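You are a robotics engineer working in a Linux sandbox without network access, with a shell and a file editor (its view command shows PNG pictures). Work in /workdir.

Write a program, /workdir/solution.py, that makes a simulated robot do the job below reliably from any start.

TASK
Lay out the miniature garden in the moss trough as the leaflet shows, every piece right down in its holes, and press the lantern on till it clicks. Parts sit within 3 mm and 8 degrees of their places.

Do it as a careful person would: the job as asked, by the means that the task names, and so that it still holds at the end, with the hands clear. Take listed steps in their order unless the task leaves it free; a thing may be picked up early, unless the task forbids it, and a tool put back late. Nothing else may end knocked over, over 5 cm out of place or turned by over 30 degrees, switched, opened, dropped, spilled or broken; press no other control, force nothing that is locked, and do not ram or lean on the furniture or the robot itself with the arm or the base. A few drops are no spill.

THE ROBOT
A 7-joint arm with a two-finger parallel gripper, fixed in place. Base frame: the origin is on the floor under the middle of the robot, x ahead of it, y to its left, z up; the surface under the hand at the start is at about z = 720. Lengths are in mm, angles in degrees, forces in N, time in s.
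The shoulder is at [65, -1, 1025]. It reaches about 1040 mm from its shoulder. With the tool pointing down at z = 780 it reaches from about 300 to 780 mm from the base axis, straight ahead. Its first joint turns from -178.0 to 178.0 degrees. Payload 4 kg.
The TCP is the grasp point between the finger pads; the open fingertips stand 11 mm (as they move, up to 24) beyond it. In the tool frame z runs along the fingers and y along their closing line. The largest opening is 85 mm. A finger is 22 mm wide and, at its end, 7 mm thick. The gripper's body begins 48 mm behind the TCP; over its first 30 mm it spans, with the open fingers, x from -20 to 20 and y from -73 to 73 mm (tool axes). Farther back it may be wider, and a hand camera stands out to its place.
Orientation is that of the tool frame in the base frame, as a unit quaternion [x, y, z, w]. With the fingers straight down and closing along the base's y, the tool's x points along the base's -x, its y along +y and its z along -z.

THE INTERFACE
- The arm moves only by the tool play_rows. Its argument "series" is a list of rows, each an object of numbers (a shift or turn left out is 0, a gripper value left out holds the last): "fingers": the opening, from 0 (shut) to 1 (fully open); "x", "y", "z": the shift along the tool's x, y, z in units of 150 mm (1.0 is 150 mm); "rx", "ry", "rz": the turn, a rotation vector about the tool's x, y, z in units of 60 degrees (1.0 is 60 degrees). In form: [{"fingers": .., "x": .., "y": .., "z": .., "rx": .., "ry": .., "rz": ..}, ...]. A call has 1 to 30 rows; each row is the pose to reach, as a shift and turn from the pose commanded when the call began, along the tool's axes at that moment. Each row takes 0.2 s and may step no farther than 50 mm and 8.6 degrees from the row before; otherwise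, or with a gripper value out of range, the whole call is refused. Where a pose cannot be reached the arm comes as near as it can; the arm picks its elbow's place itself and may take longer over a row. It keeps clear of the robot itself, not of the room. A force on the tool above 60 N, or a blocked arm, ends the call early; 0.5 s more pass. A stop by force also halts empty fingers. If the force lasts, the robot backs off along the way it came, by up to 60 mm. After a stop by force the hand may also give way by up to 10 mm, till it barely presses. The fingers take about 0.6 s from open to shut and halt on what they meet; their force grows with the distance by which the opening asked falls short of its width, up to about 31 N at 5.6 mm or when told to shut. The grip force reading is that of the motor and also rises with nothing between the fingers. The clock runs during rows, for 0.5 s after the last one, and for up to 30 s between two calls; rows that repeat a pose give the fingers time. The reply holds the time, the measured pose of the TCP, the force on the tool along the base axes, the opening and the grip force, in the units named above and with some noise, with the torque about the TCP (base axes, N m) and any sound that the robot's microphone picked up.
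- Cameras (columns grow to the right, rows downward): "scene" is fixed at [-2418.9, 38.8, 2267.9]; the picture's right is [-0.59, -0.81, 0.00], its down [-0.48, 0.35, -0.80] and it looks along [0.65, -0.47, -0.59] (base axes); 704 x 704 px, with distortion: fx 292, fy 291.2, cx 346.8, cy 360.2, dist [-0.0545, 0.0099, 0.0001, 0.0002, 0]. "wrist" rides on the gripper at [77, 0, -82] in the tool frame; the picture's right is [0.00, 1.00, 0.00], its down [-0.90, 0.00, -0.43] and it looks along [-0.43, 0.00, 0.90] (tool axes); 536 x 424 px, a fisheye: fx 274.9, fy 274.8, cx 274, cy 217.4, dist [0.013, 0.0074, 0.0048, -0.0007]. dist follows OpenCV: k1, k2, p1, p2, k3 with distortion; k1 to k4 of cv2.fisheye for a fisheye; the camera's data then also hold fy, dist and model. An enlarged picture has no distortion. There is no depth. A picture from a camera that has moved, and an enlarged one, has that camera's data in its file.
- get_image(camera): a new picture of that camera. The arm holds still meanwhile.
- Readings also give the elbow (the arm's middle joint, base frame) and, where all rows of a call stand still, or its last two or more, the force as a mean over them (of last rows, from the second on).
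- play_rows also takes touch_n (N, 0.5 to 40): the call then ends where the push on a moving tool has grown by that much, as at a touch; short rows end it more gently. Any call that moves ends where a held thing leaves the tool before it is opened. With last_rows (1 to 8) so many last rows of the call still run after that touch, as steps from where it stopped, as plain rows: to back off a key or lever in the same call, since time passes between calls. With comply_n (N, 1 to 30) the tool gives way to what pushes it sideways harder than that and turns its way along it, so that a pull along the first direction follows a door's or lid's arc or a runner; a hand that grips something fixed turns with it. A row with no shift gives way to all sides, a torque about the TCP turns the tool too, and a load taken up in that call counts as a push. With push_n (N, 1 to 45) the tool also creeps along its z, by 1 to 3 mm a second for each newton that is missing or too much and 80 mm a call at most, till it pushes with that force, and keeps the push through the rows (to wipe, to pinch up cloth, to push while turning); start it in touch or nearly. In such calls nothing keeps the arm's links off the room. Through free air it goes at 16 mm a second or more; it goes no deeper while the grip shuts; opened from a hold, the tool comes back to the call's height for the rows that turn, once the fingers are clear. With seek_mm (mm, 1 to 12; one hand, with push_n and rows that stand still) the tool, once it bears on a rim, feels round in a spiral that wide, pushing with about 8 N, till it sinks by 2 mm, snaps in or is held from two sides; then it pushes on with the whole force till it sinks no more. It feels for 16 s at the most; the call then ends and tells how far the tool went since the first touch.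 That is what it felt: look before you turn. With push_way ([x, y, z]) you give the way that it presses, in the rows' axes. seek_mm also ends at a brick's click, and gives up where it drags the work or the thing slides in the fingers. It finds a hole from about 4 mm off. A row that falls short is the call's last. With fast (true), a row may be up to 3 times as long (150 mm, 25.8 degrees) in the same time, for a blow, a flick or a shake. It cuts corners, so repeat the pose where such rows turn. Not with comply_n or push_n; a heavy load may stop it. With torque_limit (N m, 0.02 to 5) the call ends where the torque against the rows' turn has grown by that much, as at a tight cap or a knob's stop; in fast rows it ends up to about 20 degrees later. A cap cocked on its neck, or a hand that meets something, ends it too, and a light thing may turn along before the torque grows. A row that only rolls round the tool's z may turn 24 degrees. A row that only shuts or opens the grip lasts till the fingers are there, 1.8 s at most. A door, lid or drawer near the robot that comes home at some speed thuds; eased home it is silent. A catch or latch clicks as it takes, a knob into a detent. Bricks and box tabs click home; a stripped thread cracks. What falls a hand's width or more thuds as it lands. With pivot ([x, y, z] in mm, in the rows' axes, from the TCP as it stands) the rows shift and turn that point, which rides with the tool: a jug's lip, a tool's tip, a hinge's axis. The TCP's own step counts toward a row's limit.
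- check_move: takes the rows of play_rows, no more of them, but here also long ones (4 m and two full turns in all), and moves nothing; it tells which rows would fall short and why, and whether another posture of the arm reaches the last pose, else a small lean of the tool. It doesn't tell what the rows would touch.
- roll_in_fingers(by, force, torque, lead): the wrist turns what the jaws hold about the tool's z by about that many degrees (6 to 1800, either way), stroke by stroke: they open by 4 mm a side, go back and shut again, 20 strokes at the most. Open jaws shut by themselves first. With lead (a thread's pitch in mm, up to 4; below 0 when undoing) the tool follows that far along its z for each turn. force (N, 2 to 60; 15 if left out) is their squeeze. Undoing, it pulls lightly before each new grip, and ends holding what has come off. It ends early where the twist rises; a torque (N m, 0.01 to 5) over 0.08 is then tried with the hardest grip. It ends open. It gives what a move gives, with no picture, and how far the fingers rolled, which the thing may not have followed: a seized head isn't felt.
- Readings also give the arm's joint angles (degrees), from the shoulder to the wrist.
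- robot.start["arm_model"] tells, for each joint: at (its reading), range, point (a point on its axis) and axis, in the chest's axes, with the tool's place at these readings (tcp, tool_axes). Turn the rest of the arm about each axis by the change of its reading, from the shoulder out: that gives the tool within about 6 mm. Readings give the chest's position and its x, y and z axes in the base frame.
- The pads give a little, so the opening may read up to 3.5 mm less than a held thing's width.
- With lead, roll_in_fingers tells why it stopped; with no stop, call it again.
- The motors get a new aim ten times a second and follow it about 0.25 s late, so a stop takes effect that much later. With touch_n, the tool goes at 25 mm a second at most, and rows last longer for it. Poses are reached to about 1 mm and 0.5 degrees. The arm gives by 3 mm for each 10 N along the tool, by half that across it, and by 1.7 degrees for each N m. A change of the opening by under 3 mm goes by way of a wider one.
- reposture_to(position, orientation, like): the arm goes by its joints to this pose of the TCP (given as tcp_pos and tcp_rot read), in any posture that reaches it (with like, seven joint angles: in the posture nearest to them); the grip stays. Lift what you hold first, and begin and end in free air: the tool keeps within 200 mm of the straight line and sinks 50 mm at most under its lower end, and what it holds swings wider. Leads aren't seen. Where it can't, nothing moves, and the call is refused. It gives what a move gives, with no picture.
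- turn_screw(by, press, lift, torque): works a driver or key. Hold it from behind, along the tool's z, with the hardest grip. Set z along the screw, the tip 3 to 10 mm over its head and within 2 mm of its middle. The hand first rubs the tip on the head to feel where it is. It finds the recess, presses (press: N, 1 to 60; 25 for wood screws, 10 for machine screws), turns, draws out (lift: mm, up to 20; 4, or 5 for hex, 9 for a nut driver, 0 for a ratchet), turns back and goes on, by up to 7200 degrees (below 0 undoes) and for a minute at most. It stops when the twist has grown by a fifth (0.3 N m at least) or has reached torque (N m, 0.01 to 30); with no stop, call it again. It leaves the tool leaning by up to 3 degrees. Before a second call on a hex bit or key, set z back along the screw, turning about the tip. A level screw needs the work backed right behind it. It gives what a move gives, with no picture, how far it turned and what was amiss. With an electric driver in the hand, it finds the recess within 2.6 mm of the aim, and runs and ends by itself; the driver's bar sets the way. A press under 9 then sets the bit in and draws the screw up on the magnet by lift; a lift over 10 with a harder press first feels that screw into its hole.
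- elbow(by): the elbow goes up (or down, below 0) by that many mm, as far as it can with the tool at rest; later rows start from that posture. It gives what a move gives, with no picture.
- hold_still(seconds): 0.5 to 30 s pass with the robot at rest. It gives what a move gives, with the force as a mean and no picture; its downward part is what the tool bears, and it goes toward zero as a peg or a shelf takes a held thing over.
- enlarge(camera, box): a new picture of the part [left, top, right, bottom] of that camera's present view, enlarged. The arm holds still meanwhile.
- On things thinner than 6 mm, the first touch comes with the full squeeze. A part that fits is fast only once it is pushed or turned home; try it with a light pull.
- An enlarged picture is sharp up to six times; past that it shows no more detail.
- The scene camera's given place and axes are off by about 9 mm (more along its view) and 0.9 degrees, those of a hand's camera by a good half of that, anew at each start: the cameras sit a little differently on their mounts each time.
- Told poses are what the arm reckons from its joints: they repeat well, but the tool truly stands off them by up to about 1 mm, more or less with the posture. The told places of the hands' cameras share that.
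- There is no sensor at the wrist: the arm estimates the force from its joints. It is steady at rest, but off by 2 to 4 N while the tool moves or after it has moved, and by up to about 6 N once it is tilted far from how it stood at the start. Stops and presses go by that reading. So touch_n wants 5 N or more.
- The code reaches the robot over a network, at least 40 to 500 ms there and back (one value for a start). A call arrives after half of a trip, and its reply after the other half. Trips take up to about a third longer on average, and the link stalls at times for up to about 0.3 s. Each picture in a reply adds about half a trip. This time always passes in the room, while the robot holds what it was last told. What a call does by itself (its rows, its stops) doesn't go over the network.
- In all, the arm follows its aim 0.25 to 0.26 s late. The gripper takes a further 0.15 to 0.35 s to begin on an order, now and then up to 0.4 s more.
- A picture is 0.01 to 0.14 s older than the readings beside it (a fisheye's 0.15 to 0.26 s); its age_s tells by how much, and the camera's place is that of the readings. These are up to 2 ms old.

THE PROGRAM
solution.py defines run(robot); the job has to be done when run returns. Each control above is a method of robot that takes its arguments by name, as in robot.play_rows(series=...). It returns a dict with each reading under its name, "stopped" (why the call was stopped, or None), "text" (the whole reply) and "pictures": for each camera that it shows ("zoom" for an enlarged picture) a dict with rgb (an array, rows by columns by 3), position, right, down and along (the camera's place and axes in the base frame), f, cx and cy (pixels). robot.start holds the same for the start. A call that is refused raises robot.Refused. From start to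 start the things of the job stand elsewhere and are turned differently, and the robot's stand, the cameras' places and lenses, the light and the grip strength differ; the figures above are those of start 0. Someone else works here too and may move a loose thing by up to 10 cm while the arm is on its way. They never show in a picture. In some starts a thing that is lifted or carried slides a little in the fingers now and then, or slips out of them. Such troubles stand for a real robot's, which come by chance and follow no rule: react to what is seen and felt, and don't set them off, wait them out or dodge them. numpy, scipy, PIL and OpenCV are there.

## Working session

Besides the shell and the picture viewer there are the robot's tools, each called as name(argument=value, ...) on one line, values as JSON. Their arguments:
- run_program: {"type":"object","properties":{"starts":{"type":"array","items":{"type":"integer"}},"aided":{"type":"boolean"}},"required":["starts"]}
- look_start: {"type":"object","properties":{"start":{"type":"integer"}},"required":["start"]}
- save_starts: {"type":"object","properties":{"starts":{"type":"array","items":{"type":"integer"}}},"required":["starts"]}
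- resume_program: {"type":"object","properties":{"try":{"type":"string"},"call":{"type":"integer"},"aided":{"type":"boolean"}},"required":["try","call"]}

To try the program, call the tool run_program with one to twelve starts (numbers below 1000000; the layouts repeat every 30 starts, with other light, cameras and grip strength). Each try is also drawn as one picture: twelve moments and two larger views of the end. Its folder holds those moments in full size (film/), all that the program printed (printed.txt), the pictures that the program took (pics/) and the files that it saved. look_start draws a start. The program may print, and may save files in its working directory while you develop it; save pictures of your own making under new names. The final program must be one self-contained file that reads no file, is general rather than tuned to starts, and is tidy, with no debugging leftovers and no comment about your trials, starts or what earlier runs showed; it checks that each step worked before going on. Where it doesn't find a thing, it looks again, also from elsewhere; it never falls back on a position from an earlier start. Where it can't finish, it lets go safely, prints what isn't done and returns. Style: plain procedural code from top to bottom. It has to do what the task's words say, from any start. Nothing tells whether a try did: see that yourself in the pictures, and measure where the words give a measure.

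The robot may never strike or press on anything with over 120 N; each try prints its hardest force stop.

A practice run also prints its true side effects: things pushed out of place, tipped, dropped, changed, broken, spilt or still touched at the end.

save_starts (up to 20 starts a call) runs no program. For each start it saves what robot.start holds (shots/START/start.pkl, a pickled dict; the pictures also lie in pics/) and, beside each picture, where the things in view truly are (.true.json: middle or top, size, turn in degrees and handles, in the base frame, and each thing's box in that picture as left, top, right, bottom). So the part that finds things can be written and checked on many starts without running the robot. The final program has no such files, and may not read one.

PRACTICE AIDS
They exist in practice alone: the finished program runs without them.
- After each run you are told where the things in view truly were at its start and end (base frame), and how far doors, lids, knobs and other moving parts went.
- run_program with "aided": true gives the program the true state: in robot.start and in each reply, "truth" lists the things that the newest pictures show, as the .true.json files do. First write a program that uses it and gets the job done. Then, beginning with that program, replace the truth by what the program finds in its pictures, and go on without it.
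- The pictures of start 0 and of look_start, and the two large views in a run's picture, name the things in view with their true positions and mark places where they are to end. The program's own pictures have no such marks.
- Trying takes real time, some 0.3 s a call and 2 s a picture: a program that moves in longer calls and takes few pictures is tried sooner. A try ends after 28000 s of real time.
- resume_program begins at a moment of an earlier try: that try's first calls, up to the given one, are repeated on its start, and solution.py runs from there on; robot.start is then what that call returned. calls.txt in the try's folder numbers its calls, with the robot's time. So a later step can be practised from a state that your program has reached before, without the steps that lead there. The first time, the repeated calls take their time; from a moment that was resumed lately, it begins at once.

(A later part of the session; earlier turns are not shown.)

run_program(starts=[0], aided=true)

```text
start 0: the program ran to its end; ended at 71 s after 60 calls; force stops 0; side effects: none; picture: runs/009_start0/film.png
truly, at the start (base frame, mm): model cottage middle [121.0, 623.0, 753.0], turned 177.0 degrees; arched bridge middle [532.0, 73.0, 743.0], turned 44.0 degrees; model fir tree middle [142.0, 465.0, 763.0], turned 55.0 degrees; garden seat middle [217.0, 376.0, 734.0], turned -94.0 degrees; model lamp post middle [216.0, 672.0, 760.0], turned -161.0 degrees; spotted toadstool middle [444.0, 110.0, 742.0], turned -172.0 degrees; spotted toadstool middle [320.0, 239.0, 742.0], turned 104.0 degrees; thatched roof middle [309.0, 741.0, 743.0], turned 25.0 degrees; brick chimney middle [249.0, 447.0, 751.0], turned -45.0 degrees; post lantern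 middle [152.0, 565.0, 758.0], turned 50.0 degrees; kitchen scale tare button middle [49.0, 777.0, 899.0], slid to -0.0 (shut 0.0, open 2.0)
truly, at the end (base frame, mm): model cottage middle [121.0, 623.0, 753.0], turned 177.0 degrees; well canopy middle [752.0, 54.0, 737.0], turned 5.0 degrees; model fir tree middle [142.0, 465.0, 763.0], turned 55.0 degrees; garden seat middle [217.0, 376.0, 734.0], turned -94.0 degrees; model lamp post middle [216.0, 672.0, 760.0], turned -161.0 degrees; picket fence middle [663.0, 104.0, 752.0], turned -45.0 degrees; spotted toadstool middle [444.0, 110.0, 742.0], turned -172.0 degrees; spotted toadstool middle [320.0, 239.0, 742.0], turned 104.0 degrees; thatched roof middle [309.0, 741.0, 743.0], turned 25.0 degrees; brick chimney middle [249.0, 447.0, 751.0], turned -45.0 degrees; post lantern middle [152.0, 565.0, 758.0], turned 50.0 degrees; kitchen scale tare button middle [49.0, 777.0, 899.0], slid to -0.0 (shut 0.0, open 2.0); kitchen scale middle [71.0, 877.0, 889.0], turned -45.0 degrees; moss trough middle [461.0, 355.0, 746.0], turned -45.0 degrees; miniature garden board middle [461.0, 355.0, 732.0], turned -45.0 degrees; dial middle [325.0, 1032.0, 928.0], turned to 0.0 degrees (shut 0.0, open 355.0)
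truly, parts that move: kitchen scale tare button slides from 0 (shut) to 2 (open) mm: -0 at the start, -0 to -0 on the way, -0 at the end; dial turns from 0 (shut) to 355 (open) degrees: 0 at the start, 0 to 0 on the way, 0 at the end
CHECK every row is in reach ['stopped', 'text', 'every row is in reach', 'truth', 'pictures']
CHECK every row is in reach ['stopped', 'text', 'every row is in reach', 'truth', 'pictures']
CHECK every row is in reach ['stopped', 'text', 'every row is in reach', 'truth', 'pictures']
CHECK every row is in reach ['stopped', 'text', 'every row is in reach', 'truth', 'pictures']
CHECK every row is in reach ['stopped', 'text', 'every row is in reach', 'truth', 'pictures']
CHECK every row is in reach ['stopped', 'text', 'every row is in reach', 'truth', 'pictures']
calibrated 6 [ 1.31 -4.37  2.15  0.03 -0.3   0.27 -1.49  4.53 -0.5   1.29] 0.19 [461.03 354.95  -0.5 ] [  0.     0.   -45.21]
32.64660096168518 2.606049987
CHECK every row is in reach ['stopped', 'text', 'every row is in reach', 'truth', 'pictures']
CHECK every row is in reach ['stopped', 'text', 'every row is in reach', 'truth', 'pictures']
CHECK every row is in reach ['stopped', 'text', 'every row is in reach', 'truth', 'pictures']
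CHECK every row is in reach ['stopped', 'text', 'every row is in reach', 'truth', 'pictures']
CHECK every row is in reach ['stopped', 'text', 'every row is in reach', 'truth', 'pictures']
CHECK every row is in reach ['stopped', 'text', 'every row is in reach', 'truth', 'pictures']
CHECK every row is in reach ['stopped', 'text', 'every row is in reach', 'truth', 'pictures']
CHECK every row is in reach ['stopped', 'text', 'every row is in reach', 'truth', 'pictures']
would fall short: row 2 (row 2: joint 4 at its end (1 is at the shoulder); short by 585.0 mm and 0.0 degrees; no clear posture reaches the last pose from here)
every row is in reach
74.43997645378113 3.604605413
```

```bash
cd /workdir && ls -la . src dev && wc -l src/*.py
```

```text
.:
total 148
drwxr-xr-x  8 agent agent  4096 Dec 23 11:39 .
drwxr-xr-x 22 root  root   4096 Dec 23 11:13 ..
drwxr-xr-x  3 agent agent  4096 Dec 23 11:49 dev
drwxr-xr-x  2 agent agent  4096 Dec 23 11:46 pics
drwxr-xr-x 13 agent agent  4096 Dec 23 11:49 runs
drwxr-xr-x 32 agent agent  4096 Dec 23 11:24 shots
-rw-r--r--  1 agent agent 40495 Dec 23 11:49 solution.py
drwxr-xr-x  2 agent agent  4096 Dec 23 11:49 src
drwxr-xr-x  3 agent agent  4096 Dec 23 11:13 start0
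-rw-r--r--  1 agent agent   540 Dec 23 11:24 survey.py
-rw-r--r--  1 agent agent 65417 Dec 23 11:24 survey.txt
-rw-r--r--  1 agent agent  1569 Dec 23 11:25 survey2.py

dev:
total 220
drwxr-xr-x 3 agent agent  4096 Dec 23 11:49 .
drwxr-xr-x 8 agent agent  4096 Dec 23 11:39 ..
drwxr-xr-x 2 agent agent  4096 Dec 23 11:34 __pycache__
-rw-r--r-- 1 agent agent  5268 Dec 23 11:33 base.py
-rw-r--r-- 1 agent agent   556 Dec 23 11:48 build.py
-rw-r--r-- 1 agent agent   442 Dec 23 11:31 cal.pkl
-rw-r--r-- 1 agent agent  1142 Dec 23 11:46 fit_bridge.pkl
-rw-r--r-- 1 agent agent  1329 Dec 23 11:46 fit_canopy.pkl
-rw-r--r-- 1 agent agent  1497 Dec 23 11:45 fit_chimney.pkl
-rw-r--r-- 1 agent agent  1154 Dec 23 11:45 fit_cottage.pkl
-rw-r--r-- 1 agent agent  1545 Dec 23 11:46 fit_fence.pkl
-rw-r--r-- 1 agent agent  1378 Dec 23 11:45 fit_fir.pkl
-rw-r--r-- 1 agent agent  1213 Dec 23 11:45 fit_lantern.pkl
-rw-r--r-- 1 agent agent   811 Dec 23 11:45 fit_post.pkl
-rw-r--r-- 1 agent agent   926 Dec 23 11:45 fit_roof.pkl
-rw-r--r-- 1 agent agent   871 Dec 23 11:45 fit_seat.pkl
-rw-r--r-- 1 agent agent  1609 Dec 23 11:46 fit_toadstool.pkl
-rw-r--r-- 1 agent agent  1614 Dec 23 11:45 fit_well.pkl
-rw-r--r-- 1 agent agent   478 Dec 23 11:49 hooks.py
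-rw-r--r-- 1 agent agent 39395 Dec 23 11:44 kin.pkl
-rw-r--r-- 1 agent agent  5683 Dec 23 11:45 meas.py
-rw-r--r-- 1 agent agent  1507 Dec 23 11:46 meas2.py
-rw-r--r-- 1 agent agent   695 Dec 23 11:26 mont.py
-rw-r--r-- 1 agent agent   740 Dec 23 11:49 run_survey.py
-rw-r--r-- 1 agent agent  4230 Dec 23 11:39 shapes0.py
-rw-r--r-- 1 agent agent 39228 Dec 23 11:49 sol.py
-rw-r--r-- 1 agent agent  1187 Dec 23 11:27 t1.py
-rw-r--r-- 1 agent agent   618 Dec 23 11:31 t2.py
-rw-r--r-- 1 agent agent   398 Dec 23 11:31 t3.py
-rw-r--r-- 1 agent agent  2353 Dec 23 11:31 t4.py
-rw-r--r-- 1 agent agent  2298 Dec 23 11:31 t5.py
-rw-r--r-- 1 agent agent  3080 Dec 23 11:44 t6.py
-rw-r--r-- 1 agent agent   936 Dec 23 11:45 t7.py
-rw-r--r-- 1 agent agent   729 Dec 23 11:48 t8.py

src:
total 60
drwxr-xr-x 2 agent agent  4096 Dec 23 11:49 .
drwxr-xr-x 8 agent agent  4096 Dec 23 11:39 ..
-rw-r--r-- 1 agent agent  8200 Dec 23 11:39 a_geometry.py
-rw-r--r-- 1 agent agent  9679 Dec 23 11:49 b_kit.py
-rw-r--r-- 1 agent agent 12583 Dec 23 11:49 c_motion.py
-rw-r--r-- 1 agent agent  8766 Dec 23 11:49 d_camera.py
  209 src/a_geometry.py
  187 src/b_kit.py
  291 src/c_motion.py
  178 src/d_camera.py
  865 total
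```

```bash
cd /workdir && cat src/a_geometry.py src/b_kit.py
```

```text
"""Lays out the miniature garden in the order of the leaflet.

Lengths are in mm and angles in degrees. A pose is a 4 x 4 matrix. Unless said otherwise it is
given in the kit's frame: origin on the floor under the middle of the trough, x along the trough
to the right, y to the back, z up.
"""
from functools import lru_cache

import cv2
import numpy as np
from scipy import ndimage, sparse
from scipy.optimize import least_squares
from scipy.spatial import ConvexHull
from scipy.spatial.transform import Rotation

cv2.setNumThreads(1)

# ---------------------------------------------------------------- geometry

UP = np.array([0.0, 0.0, 1.0])


def length(v):
    return np.linalg.norm(v, axis=-1)


def unit(v):
    v = np.asarray(v, float)
    return v / (length(v)[..., None] + 1e-12)


def turn(vector):
    return Rotation.from_rotvec(np.array(vector, float), degrees=True).as_matrix()


def turn_about(axis, angle):
    return turn(np.multiply.outer(angle, np.eye(3)[axis]))


def turn_vector(rotation):
    return Rotation.from_matrix(rotation).as_rotvec(degrees=True)


def pose(place=(0, 0, 0), rotation=np.eye(3)):
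    shape = np.broadcast_shapes(np.shape(place)[:-1], np.shape(rotation)[:-2])
    result = np.zeros(shape + (4, 4))
    result[..., :3, :3], result[..., :3, 3], result[..., 3, 3] = rotation, place, 1
    return result


def inverse(frame):
    return np.linalg.inv(frame)


def apply(frame, points):
    return np.asarray(points) @ frame[:3, :3].T + frame[:3, 3]


def shifted(frame, by):
    result = frame.copy()
    result[..., :3, 3] += by
    return result


def nudged(frame, step, pivot):
    """The frame turned by step[3:] about the pivot and shifted by step[:3]."""
    rotation = turn(step[3:6])
    return pose(pivot + step[:3] - rotation @ pivot, rotation) @ frame


def angle_between(a, b):
    return np.degrees(np.arccos(np.clip((unit(a) * unit(b)).sum(-1), -1, 1)))


def frame_along(z, x_hint):
    """A rotation with the given z axis and its x axis as near the hint as can be."""
    z = unit(z)
    y = unit(np.cross(z, x_hint))
    return np.stack([np.cross(y, z), y, np.broadcast_to(z, y.shape)], -1)


def least_turn(a, b):
    """The smallest rotation that takes direction a to direction b."""
    return turn(unit(np.cross(a, b) + [1e-9, 0, 0]) * angle_between(a, b))


def directions(count):
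    z = 1 - (2 * np.arange(count) + 1) / count
    around = np.arange(count) * np.pi * (3 - np.sqrt(5))
    return np.c_[np.sqrt(1 - z * z) * np.cos(around), np.sqrt(1 - z * z) * np.sin(around), z]


# ---------------------------------------------------------------- solids
# A solid is a union of convex blocks, each given by its colour and its corners.

def box(colour, xs, ys, zs):
    return colour, np.array([(x, y, z) for x in xs for y in ys for z in zs], float)


def span(middle, width):
    return middle - width / 2, middle + width / 2


def lathe(colour, profile, x=0.0, y=0.0, sides=20):
    around = (np.arange(sides) + 0.5) * 2 * np.pi / sides
    return colour, np.array([(x + r * np.cos(a), y + r * np.sin(a), z) for r, z in profile for a in around])


def prism_x(colour, xs, outline):
    return colour, np.array([(x, y, z) for x in xs for y, z in outline], float)


def prism_y(colour, ys, outline):
    return colour, np.array([(x, y, z) for y in ys for x, z in outline], float)


def make_solid(blocks, spacing=1.5):
    """Collects the faces of the blocks and points along their edges."""
    planes, first, edges = [], [], []
    corners = np.concatenate([points for _, points in blocks])
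    offset = 0
    for _, points in blocks:
        hull = ConvexHull(points)
        first.append(sum(map(len, planes)))
        planes.append(np.unique(hull.equations.round(5) + 0.0, axis=0))
        normals = hull.equations[:, :3]
        for k in range(3):
            other = hull.neighbors[:, k]
            bent = ((normals * normals[other]).sum(1) < 0.9999) & (other > np.arange(len(other)))
            ends = np.delete(hull.simplices, k, axis=1) + offset
            edges.append(np.c_[ends, normals, normals[other]][bent])
        offset += len(points)
    edges = np.concatenate(edges)
    ends = edges[:, :2].astype(int)
    along = corners[ends[:, 1]] - corners[ends[:, 0]]
    counts = np.maximum(1, np.round(length(along) / spacing)).astype(int)
    index = np.repeat(np.arange(len(edges)), counts)
    share = np.concatenate([(np.arange(n) + 0.5) / n for n in counts])
    middle = (corners.min(0) + corners.max(0)) / 2
    return {
        "blocks": blocks, "corners": corners, "middle": middle, "radius": length(corners - middle).max(),
        "planes": np.concatenate(planes).astype(np.float32), "first": np.array(first),
        "colours": np.array([COLOUR_INDEX[colour] for colour, _ in blocks]),
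        "edge": corners[ends[index, 0]] + along[index] * share[:, None],
        "tangent": unit(along)[index], "faces": edges[index, 2:].reshape(-1, 2, 3),
        "weight": (length(along) / counts / spacing)[index],
        "ends": ends[index], "share": share,  # DEV
    }


def block_planes(solid):
    return np.split(solid["planes"], solid["first"][1:])


def cast(solid, origin, targets):
    """Where rays from the origin first meet the solid: share of the way to the target, colour, normal."""
    rays = (targets - origin).astype(np.float32).T
    count = rays.shape[1]
    depth, colour, normal = np.full(count, 9.0, np.float32), np.full(count, -1), np.zeros((count, 3))
    for planes, paint in zip(block_planes(solid), solid["colours"]):
        height = planes[:, :3] @ np.float32(origin) + planes[:, 3]
        front = height > 0
        if not front.any():
            continue
        rate = (planes[:, :3] / -np.where(front, height, np.minimum(height, -1e-6))[:, None]) @ rays
        entry = rate[front].min(0)
        hit = np.flatnonzero((entry > rate[~front].max(0)) & (entry * depth > 1))
        depth[hit], colour[hit] = 1 / entry[hit], paint
        normal[hit] = planes[front][rate[:, hit][front].argmin(0), :3]
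    return depth, colour, normal


def distance(solid, points):
    """How far the points are outside the solid, erring low near corners."""
    points = np.float32(points).reshape(-1, 3).T
    return np.min([(p[:, :3] @ points + p[:, 3:]).max(0) for p in block_planes(solid)], axis=0)


def add_skin(solid, count):
    """Adds evenly spread points of the outer surface, with their normals and colours."""
    random = np.random.default_rng(0)
    hulls = [ConvexHull(points) for _, points in solid["blocks"]]
    triangles = np.concatenate([hull.points[hull.simplices] for hull in hulls])
    normals = np.concatenate([hull.equations[:, :3] for hull in hulls])
    colours = np.repeat(solid["colours"], [len(hull.simplices) for hull in hulls])
    area = np.cumsum(length(np.cross(triangles[:, 1] - triangles[:, 0], triangles[:, 2] - triangles[:, 0])))
    chosen = random.permutation(np.searchsorted(area, (np.arange(count) + 0.5) / count * area[-1]))
    points = np.einsum("nk,nkj->nj", random.dirichlet([1, 1, 1], count), triangles[chosen])
    outer = distance(solid, points + 0.1 * normals[chosen]) > 0.05
    solid.update(skin=points[outer], skin_normal=normals[chosen][outer], skin_colour=colours[chosen][outer])
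    return solid


def visible_edges(solid, eye):
    """The edge points that show from the eye, with the colour on their left and right (-1: none)."""
    sight = unit(solid["edge"] - eye)
    facing = np.einsum("nfj,nj->nf", solid["faces"], sight) < 0
    sharp = (solid["faces"][:, 0] * solid["faces"][:, 1]).sum(1) < 0.72
    index = np.flatnonzero((facing[:, 0] != facing[:, 1]) | (sharp & facing.any(1)))
    points = solid["edge"][index]
    aside = 0.45 * unit(np.cross(sight[index], solid["tangent"][index]))
    depth, colour, normal = cast(solid, eye, np.concatenate([points, points - aside, points + aside]))
    depth, colour, normal = depth.reshape(3, -1), colour.reshape(3, -1), normal.reshape(3, -1, 3)
    depth = (depth - 1) * length(points - eye)
    marked = (colour[1] != colour[2]) | ((normal[1] * normal[2]).sum(1) < 0.6) | (abs(depth[1] - depth[2]) > 8)
    keep = (depth[0] > -0.3) & marked
    return index[keep], colour[1:, keep].T


# ---------------------------------------------------------------- the kit

# Look of each material: log brightness, redness and blueness, then the spread of the three.
COLOURS = {
    "white": (5.0, 0.1, -0.2, 0.4, 0.1, 0.1), "stone": (5.0, 0.1, -0.2, 0.4, 0.1, 0.1),
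}
COLOURS.update(dict.fromkeys("red glass thatch brown brick clay water brass tan green black amber blue tile cream bench board cork moss rim stream hole steel".split(), (5.0, 0.1, -0.2, 0.4, 0.1, 0.1)))
COLOUR_INDEX = {name: i for i, name in enumerate(COLOURS)}
COLOUR_TABLE = np.float32(list(COLOURS.values()))

BENCH, BOARD, RACK, MOSS = 720.0, 730.0, 744.0, 762.0
PEG = 12.0
SIDES = (-1, 1)


def peg(x=0.0):
    return lathe("brass", [(2, 0), (3, 1), (3, PEG)], x, sides=14)


def cottage_blocks():
    blocks = [box("stone", (-25, 25), (-20, 20), (0, 19)), box("white", (-25, 25), (-20, 20), (19, 33)),
              box("red", (-17, -5), (-20.6, -20), (17, 43)), box("glass", span(11, 13), (-20.4, -20), span(36, 13))]
    for s in SIDES:
        blocks += [box("white", (s * 15.4, s * 25), (-20, 20), (33, 54)),
                   box("white", (-15.4, 15.4), (s * 10.4, s * 20), (33, 54)),
                   box("glass", (s * 25, s * 25.4), span(0, 13), span(36, 13))]
    return blocks


def roof_blocks():
    gable = [(-26, 16), (26, 16), (0, 38)]
    return [box("brown", (-15, 15), (-10, 10), (0, 8)), box("thatch", (-28, 28), (-26, 26), (8, 16)),
            prism_x("thatch", (-28, 7.5), gable), prism_x("thatch", (18.5, 28), gable),
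            *[prism_x("thatch", (7.5, 18.5), [(s * 26, 16), (s * 5.5, 16), (s * 5.5, 33.35)]) for s in SIDES]]


def canopy_blocks():
    axle = lathe("brown", [(2.4, -19), (2.4, 19)], 44, sides=10)[1][:, ::-1]
    return [peg(-23.5), peg(23.5), ("brown", axle),
            prism_x("tile", (-28, 28), [(-17, 52.2), (17, 52.2), (-17, 60), (17, 60), (0, 71)]),
            *[box("brown", span(s * 23.5, 8.8), span(0, 8.8), (PEG, 52.2)) for s in SIDES]]


def bridge_blocks():
    arch = [(x, 25 - 9 * (x / 28) ** 2) for x in np.linspace(-28, 28, 9)]
    rail = [(x, 34 - 9.6 * (x / 26.7) ** 2) for x in np.linspace(-26.7, 26.7, 7)]
    blocks = [peg(-21), peg(21), prism_y("tan", (-12, 12), [(-28, PEG), (28, PEG)] + arch)]
    for s in SIDES:
        ys = span(s * 10.5, 1.8)
        blocks += [prism_y("red", ys, [(x, z + d * 1.3) for x, z in rail[i:i + 2] for d in SIDES]) for i in range(6)]
        blocks += [box("red", span(x, 1.9), ys, (15, 34 - 9.6 * (x / 26.7) ** 2)) for x in np.linspace(-25.8, 25.8, 5)]
    return blocks


def seat_blocks():
    return [peg(-14), peg(14), box("blue", (-20, 20), (-8, 8), (21, 24)), box("blue", (-20, 20), (5, 7.8), (24, 38)),
            *[box("blue", span(s * 14, 9), span(0, 13.8), (PEG, 21)) for s in SIDES]]


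def fence_blocks():
    picket = [(-2.5, 15), (2.5, 15), (-2.5, 37.2), (2.5, 37.2), (0, 40.8)]
    return [peg(-20), peg(20), box("white", (-27, 27), (-4.5, 4.5), (PEG, 15)),
            box("white", (-26, 26), (-2, 2), (28, 31)),
            *[prism_y("white", (-1.45, 1.45), [(x + i * 7.83, z) for x, z in picket]) for i in range(-3, 4)]]


BLOCKS = {
    "cottage": cottage_blocks(), "roof": roof_blocks(), "canopy": canopy_blocks(), "bridge": bridge_blocks(),
    "seat": seat_blocks(), "fence": fence_blocks(),
    "chimney": [box("brick", (-5, 5), (-5, 5), (0, 36)), lathe("clay", [(3.3, 36), (3.1, 42)], sides=12)],
    "well": [lathe("stone", [(16, 0), (16, 31), (15, 32)], sides=28),
             lathe("water", [(11.4, 31), (11.4, 32.1)], sides=28)],
    "fir": [peg(), lathe("brown", [(5, PEG), (5, 26)]), lathe("green", [(18, 26), (9.8, 42)]),
            lathe("green", [(15, 42), (8.6, 57)]), lathe("green", [(11, 57), (0.9, 86)])],
    "post": [peg(), lathe("black", [(8, PEG), (8, 17), (6, 21)]), lathe("black", [(6, 21), (6, 52)]),
             lathe("brass", [(3, 52), (3, 57.6), (2, 59.5)], sides=14)],
    "lantern": [lathe("black", [(7.5, 0), (7.5, 8)]), lathe("amber", [(7.5, 8), (8.4, 20)]),
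                lathe("black", [(9.5, 20), (9.5, 21.5), (2, 28)])],
    "toadstool": [peg(), lathe("white", [(6.5, PEG), (5, 30)]),
                  lathe("red", [(12, 30), (12.2, 35), (10.7, 39), (8, 42), (1, 44)])],
}
PEG_XS = {"canopy": (-23.5, 23.5), "bridge": (-21, 21), "seat": (-14, 14), "fence": (-20, 20),
          "fir": (0,), "post": (0,), "toadstool": (0,)}
ROUND = ("well", "fir", "post", "lantern", "toadstool")
# Turns about its upright axis that leave a piece as it is.
SYMMETRY = {"cottage": [0], "roof": [0], "seat": [0], "canopy": [0, 180], "bridge": [0, 180], "fence": [0, 180],
            "chimney": [0, 90, 180, 270], **{kind: list(range(0, 360, 15)) for kind in ROUND}}

# The leaflet, step by step: the piece, the piece that it sits on, and the place of its foot on that or in the trough.
LEAFLET = [
    ("cottage", None, (-90, 46, MOSS - 16)),
    ("roof", "cottage", (0, 0, 46)),
    ("chimney", "roof", (13, 0, 16)),
    ("well", None, (88, 50, MOSS - 16)),
    ("canopy", None, (88, 50, MOSS - PEG)),
    ("bridge", None, (24, -8, MOSS - PEG)),
    ("fir", None, (-18, 56, MOSS - PEG)),
    ("post", None, (-40, -16, MOSS - PEG)),
    ("lantern", "post", (0, 0, 52)),
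    ("toadstool", None, (112, -8, MOSS - PEG)),
    ("toadstool", None, (74, -28, MOSS - PEG)),
    ("seat", None, (-98, -20, MOSS - PEG)),
    ("fence", None, (-96, -66, MOSS - PEG)),
    ("fence", None, (-34, -66, MOSS - PEG)),
    ("fence", None, (94, -66, MOSS - PEG)),
]
# The holes of the two racks beside the trough, where a piece can stand for a new grip.
RACK_SLOTS = {"fir": [(-320, 85)], "seat": [(-320, 15)], "post": [(-345, -70)], "canopy": [(320, 90)],
              "bridge": [(320, 25)], "toadstool": [(215, 25), (215, -35)],
              "fence": [(320, -35), (320, -90), (222, -90)]}
RINGS = np.array([(x + dx, y, MOSS) for kind, _, (x, y, _) in LEAFLET for dx in PEG_XS.get(kind, ())])
RACK_HOLES = np.array([(x + dx, y, RACK) for kind in RACK_SLOTS for x, y in RACK_SLOTS[kind] for dx in PEG_XS[kind]])

GROUND = [box("bench", (-465, 465), (-280, 450), (600, BENCH)), box("board", (-410, 410), (-145, 145), (700, BOARD)),
          *[box("cork", (s * 175, s * 375), (-122.5, 122.5), (700, RACK)) for s in SIDES],
          box("rim", (-139, 139), (-94, 94), (700, MOSS))]
# Room to keep out of: the counter and what stands on it, the next table, the wall and its shelf.
FURNITURE = [box("steel", (-1500, -468), (-200, 600), (600, 885)), box("steel", (-1500, -510), (-200, 600), (600, 1000)),
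             box("steel", (468, 1500), (-900, 600), (600, 770)), box("steel", (560, 1500), (-900, 600), (600, 950)),
             box("steel", (-1500, 1500), (400, 600), (600, 2000)), box("steel", (-1500, 1500), (220, 600), (1120, 2000))]
TENT = [prism_x("white", (-210, 210), [(-96.5, 0), (96.5, 0), (0, 265)])]


def marked_ground():
    """The ground with its moss, rings and holes painted on."""
    def disc(colour, x, y, z, radius, lift):
        return lathe(colour, [(radius, z - 1), (radius, z + lift)], x, y, sides=24 if radius > 10 else 16)

    blocks = GROUND + [box("moss", (-133, 133), (-88, 88), (750, MOSS + 0.02)),
                       box("hole", span(-90, 51), span(46, 41), (750, MOSS + 0.06)),
                       disc("hole", 88, 50, MOSS, 16.6, 0.06)]
    for ring in RINGS:
        blocks += [disc("cream", *ring, 6.1, 0.04), disc("hole", *ring, 3.7, 0.06)]
    return blocks + [disc("hole", *hole, 3.7, 0.06) for hole in RACK_HOLES]


@lru_cache(None)
def solid_of(kind):
    if kind == "tent":
        return add_skin(make_solid(TENT, 10), 100)
    return add_skin(make_solid(BLOCKS[kind]), 1500)


# ---------------------------------------------------------------- the hand

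OPEN = 85.0


def finger_tip(gap):
    """How far the fingertips stand beyond the TCP."""
    return np.sqrt(57.5 ** 2 - (gap / 2 - 5.6) ** 2) - 33


def link(half_width, a, b, radius):
    along = unit(np.subtract(b, a)) * radius
    across = along[::-1] * [1, -1]
    corners = [end + s * across * k + out * along * m
               for end, out in ((a, -1), (b, 1)) for s in SIDES for k, m in ((1, 0.4), (0.4, 1))]
    return prism_x("steel", (-half_width, half_width), corners)


def finger_blocks(gap):
    """The finger on the +y side, in the tool's frame."""
    y, tip = gap / 2, finger_tip(gap)
    joint, heel = np.array([y + 7.6, tip - 44.5]), np.array([y + 25.6, tip - 51])
    swing = np.arctan2(37, 44) - np.arctan2(joint[0] - 13.2, joint[1] + 77.5) - 0.12
    crank = np.array([30.6 + 31.7 * np.cos(swing), -83.5 + 31.7 * np.sin(swing)])
    return [box("steel", (-11, 11), (y, y + 7.3), (tip - 37.5, tip)),
            prism_x("steel", (-7.5, 7.5), [(y + 7, tip - 6), (y + 12.5, tip - 6), (y + 14, tip - 12),
                                           (y + 14, tip - 44), (y + 7, tip - 44)]),
            link(13.5, joint, heel, 6.5), link(19.5, np.array([13.2, -77.5]), joint, 6.3), link(13.5, crank, heel, 6.5)]


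def palm_blocks():
    camera = apply(pose((77, 0, -82), turn_about(1, -25.5)), box("steel", (-14, 14), (-14, 14), (-28, 0))[1])
    return [box("steel", (-19, 19), (-44, 44), (-100, -72)), box("steel", (-15, 15), (-26, 26), (-75, -48)),
            lathe("steel", [(41, -150), (41, -92)], sides=8), box("steel", (-57, -30), (-20, 20), (-125, -77)),
            ("steel", np.r_[camera, box("steel", (30, 31), (-8, 8), (-125, -108))[1]]),
            box("steel", (0, 85), (-48, 48), (-185, -130)), lathe("steel", [(52, -370), (52, -145)], sides=8)]


@lru_cache(64)
def hand_solid(gap):
    finger = finger_blocks(gap)
    return make_solid(finger + [(colour, points * [1, -1, 1]) for colour, points in finger] + palm_blocks(), 8)
```

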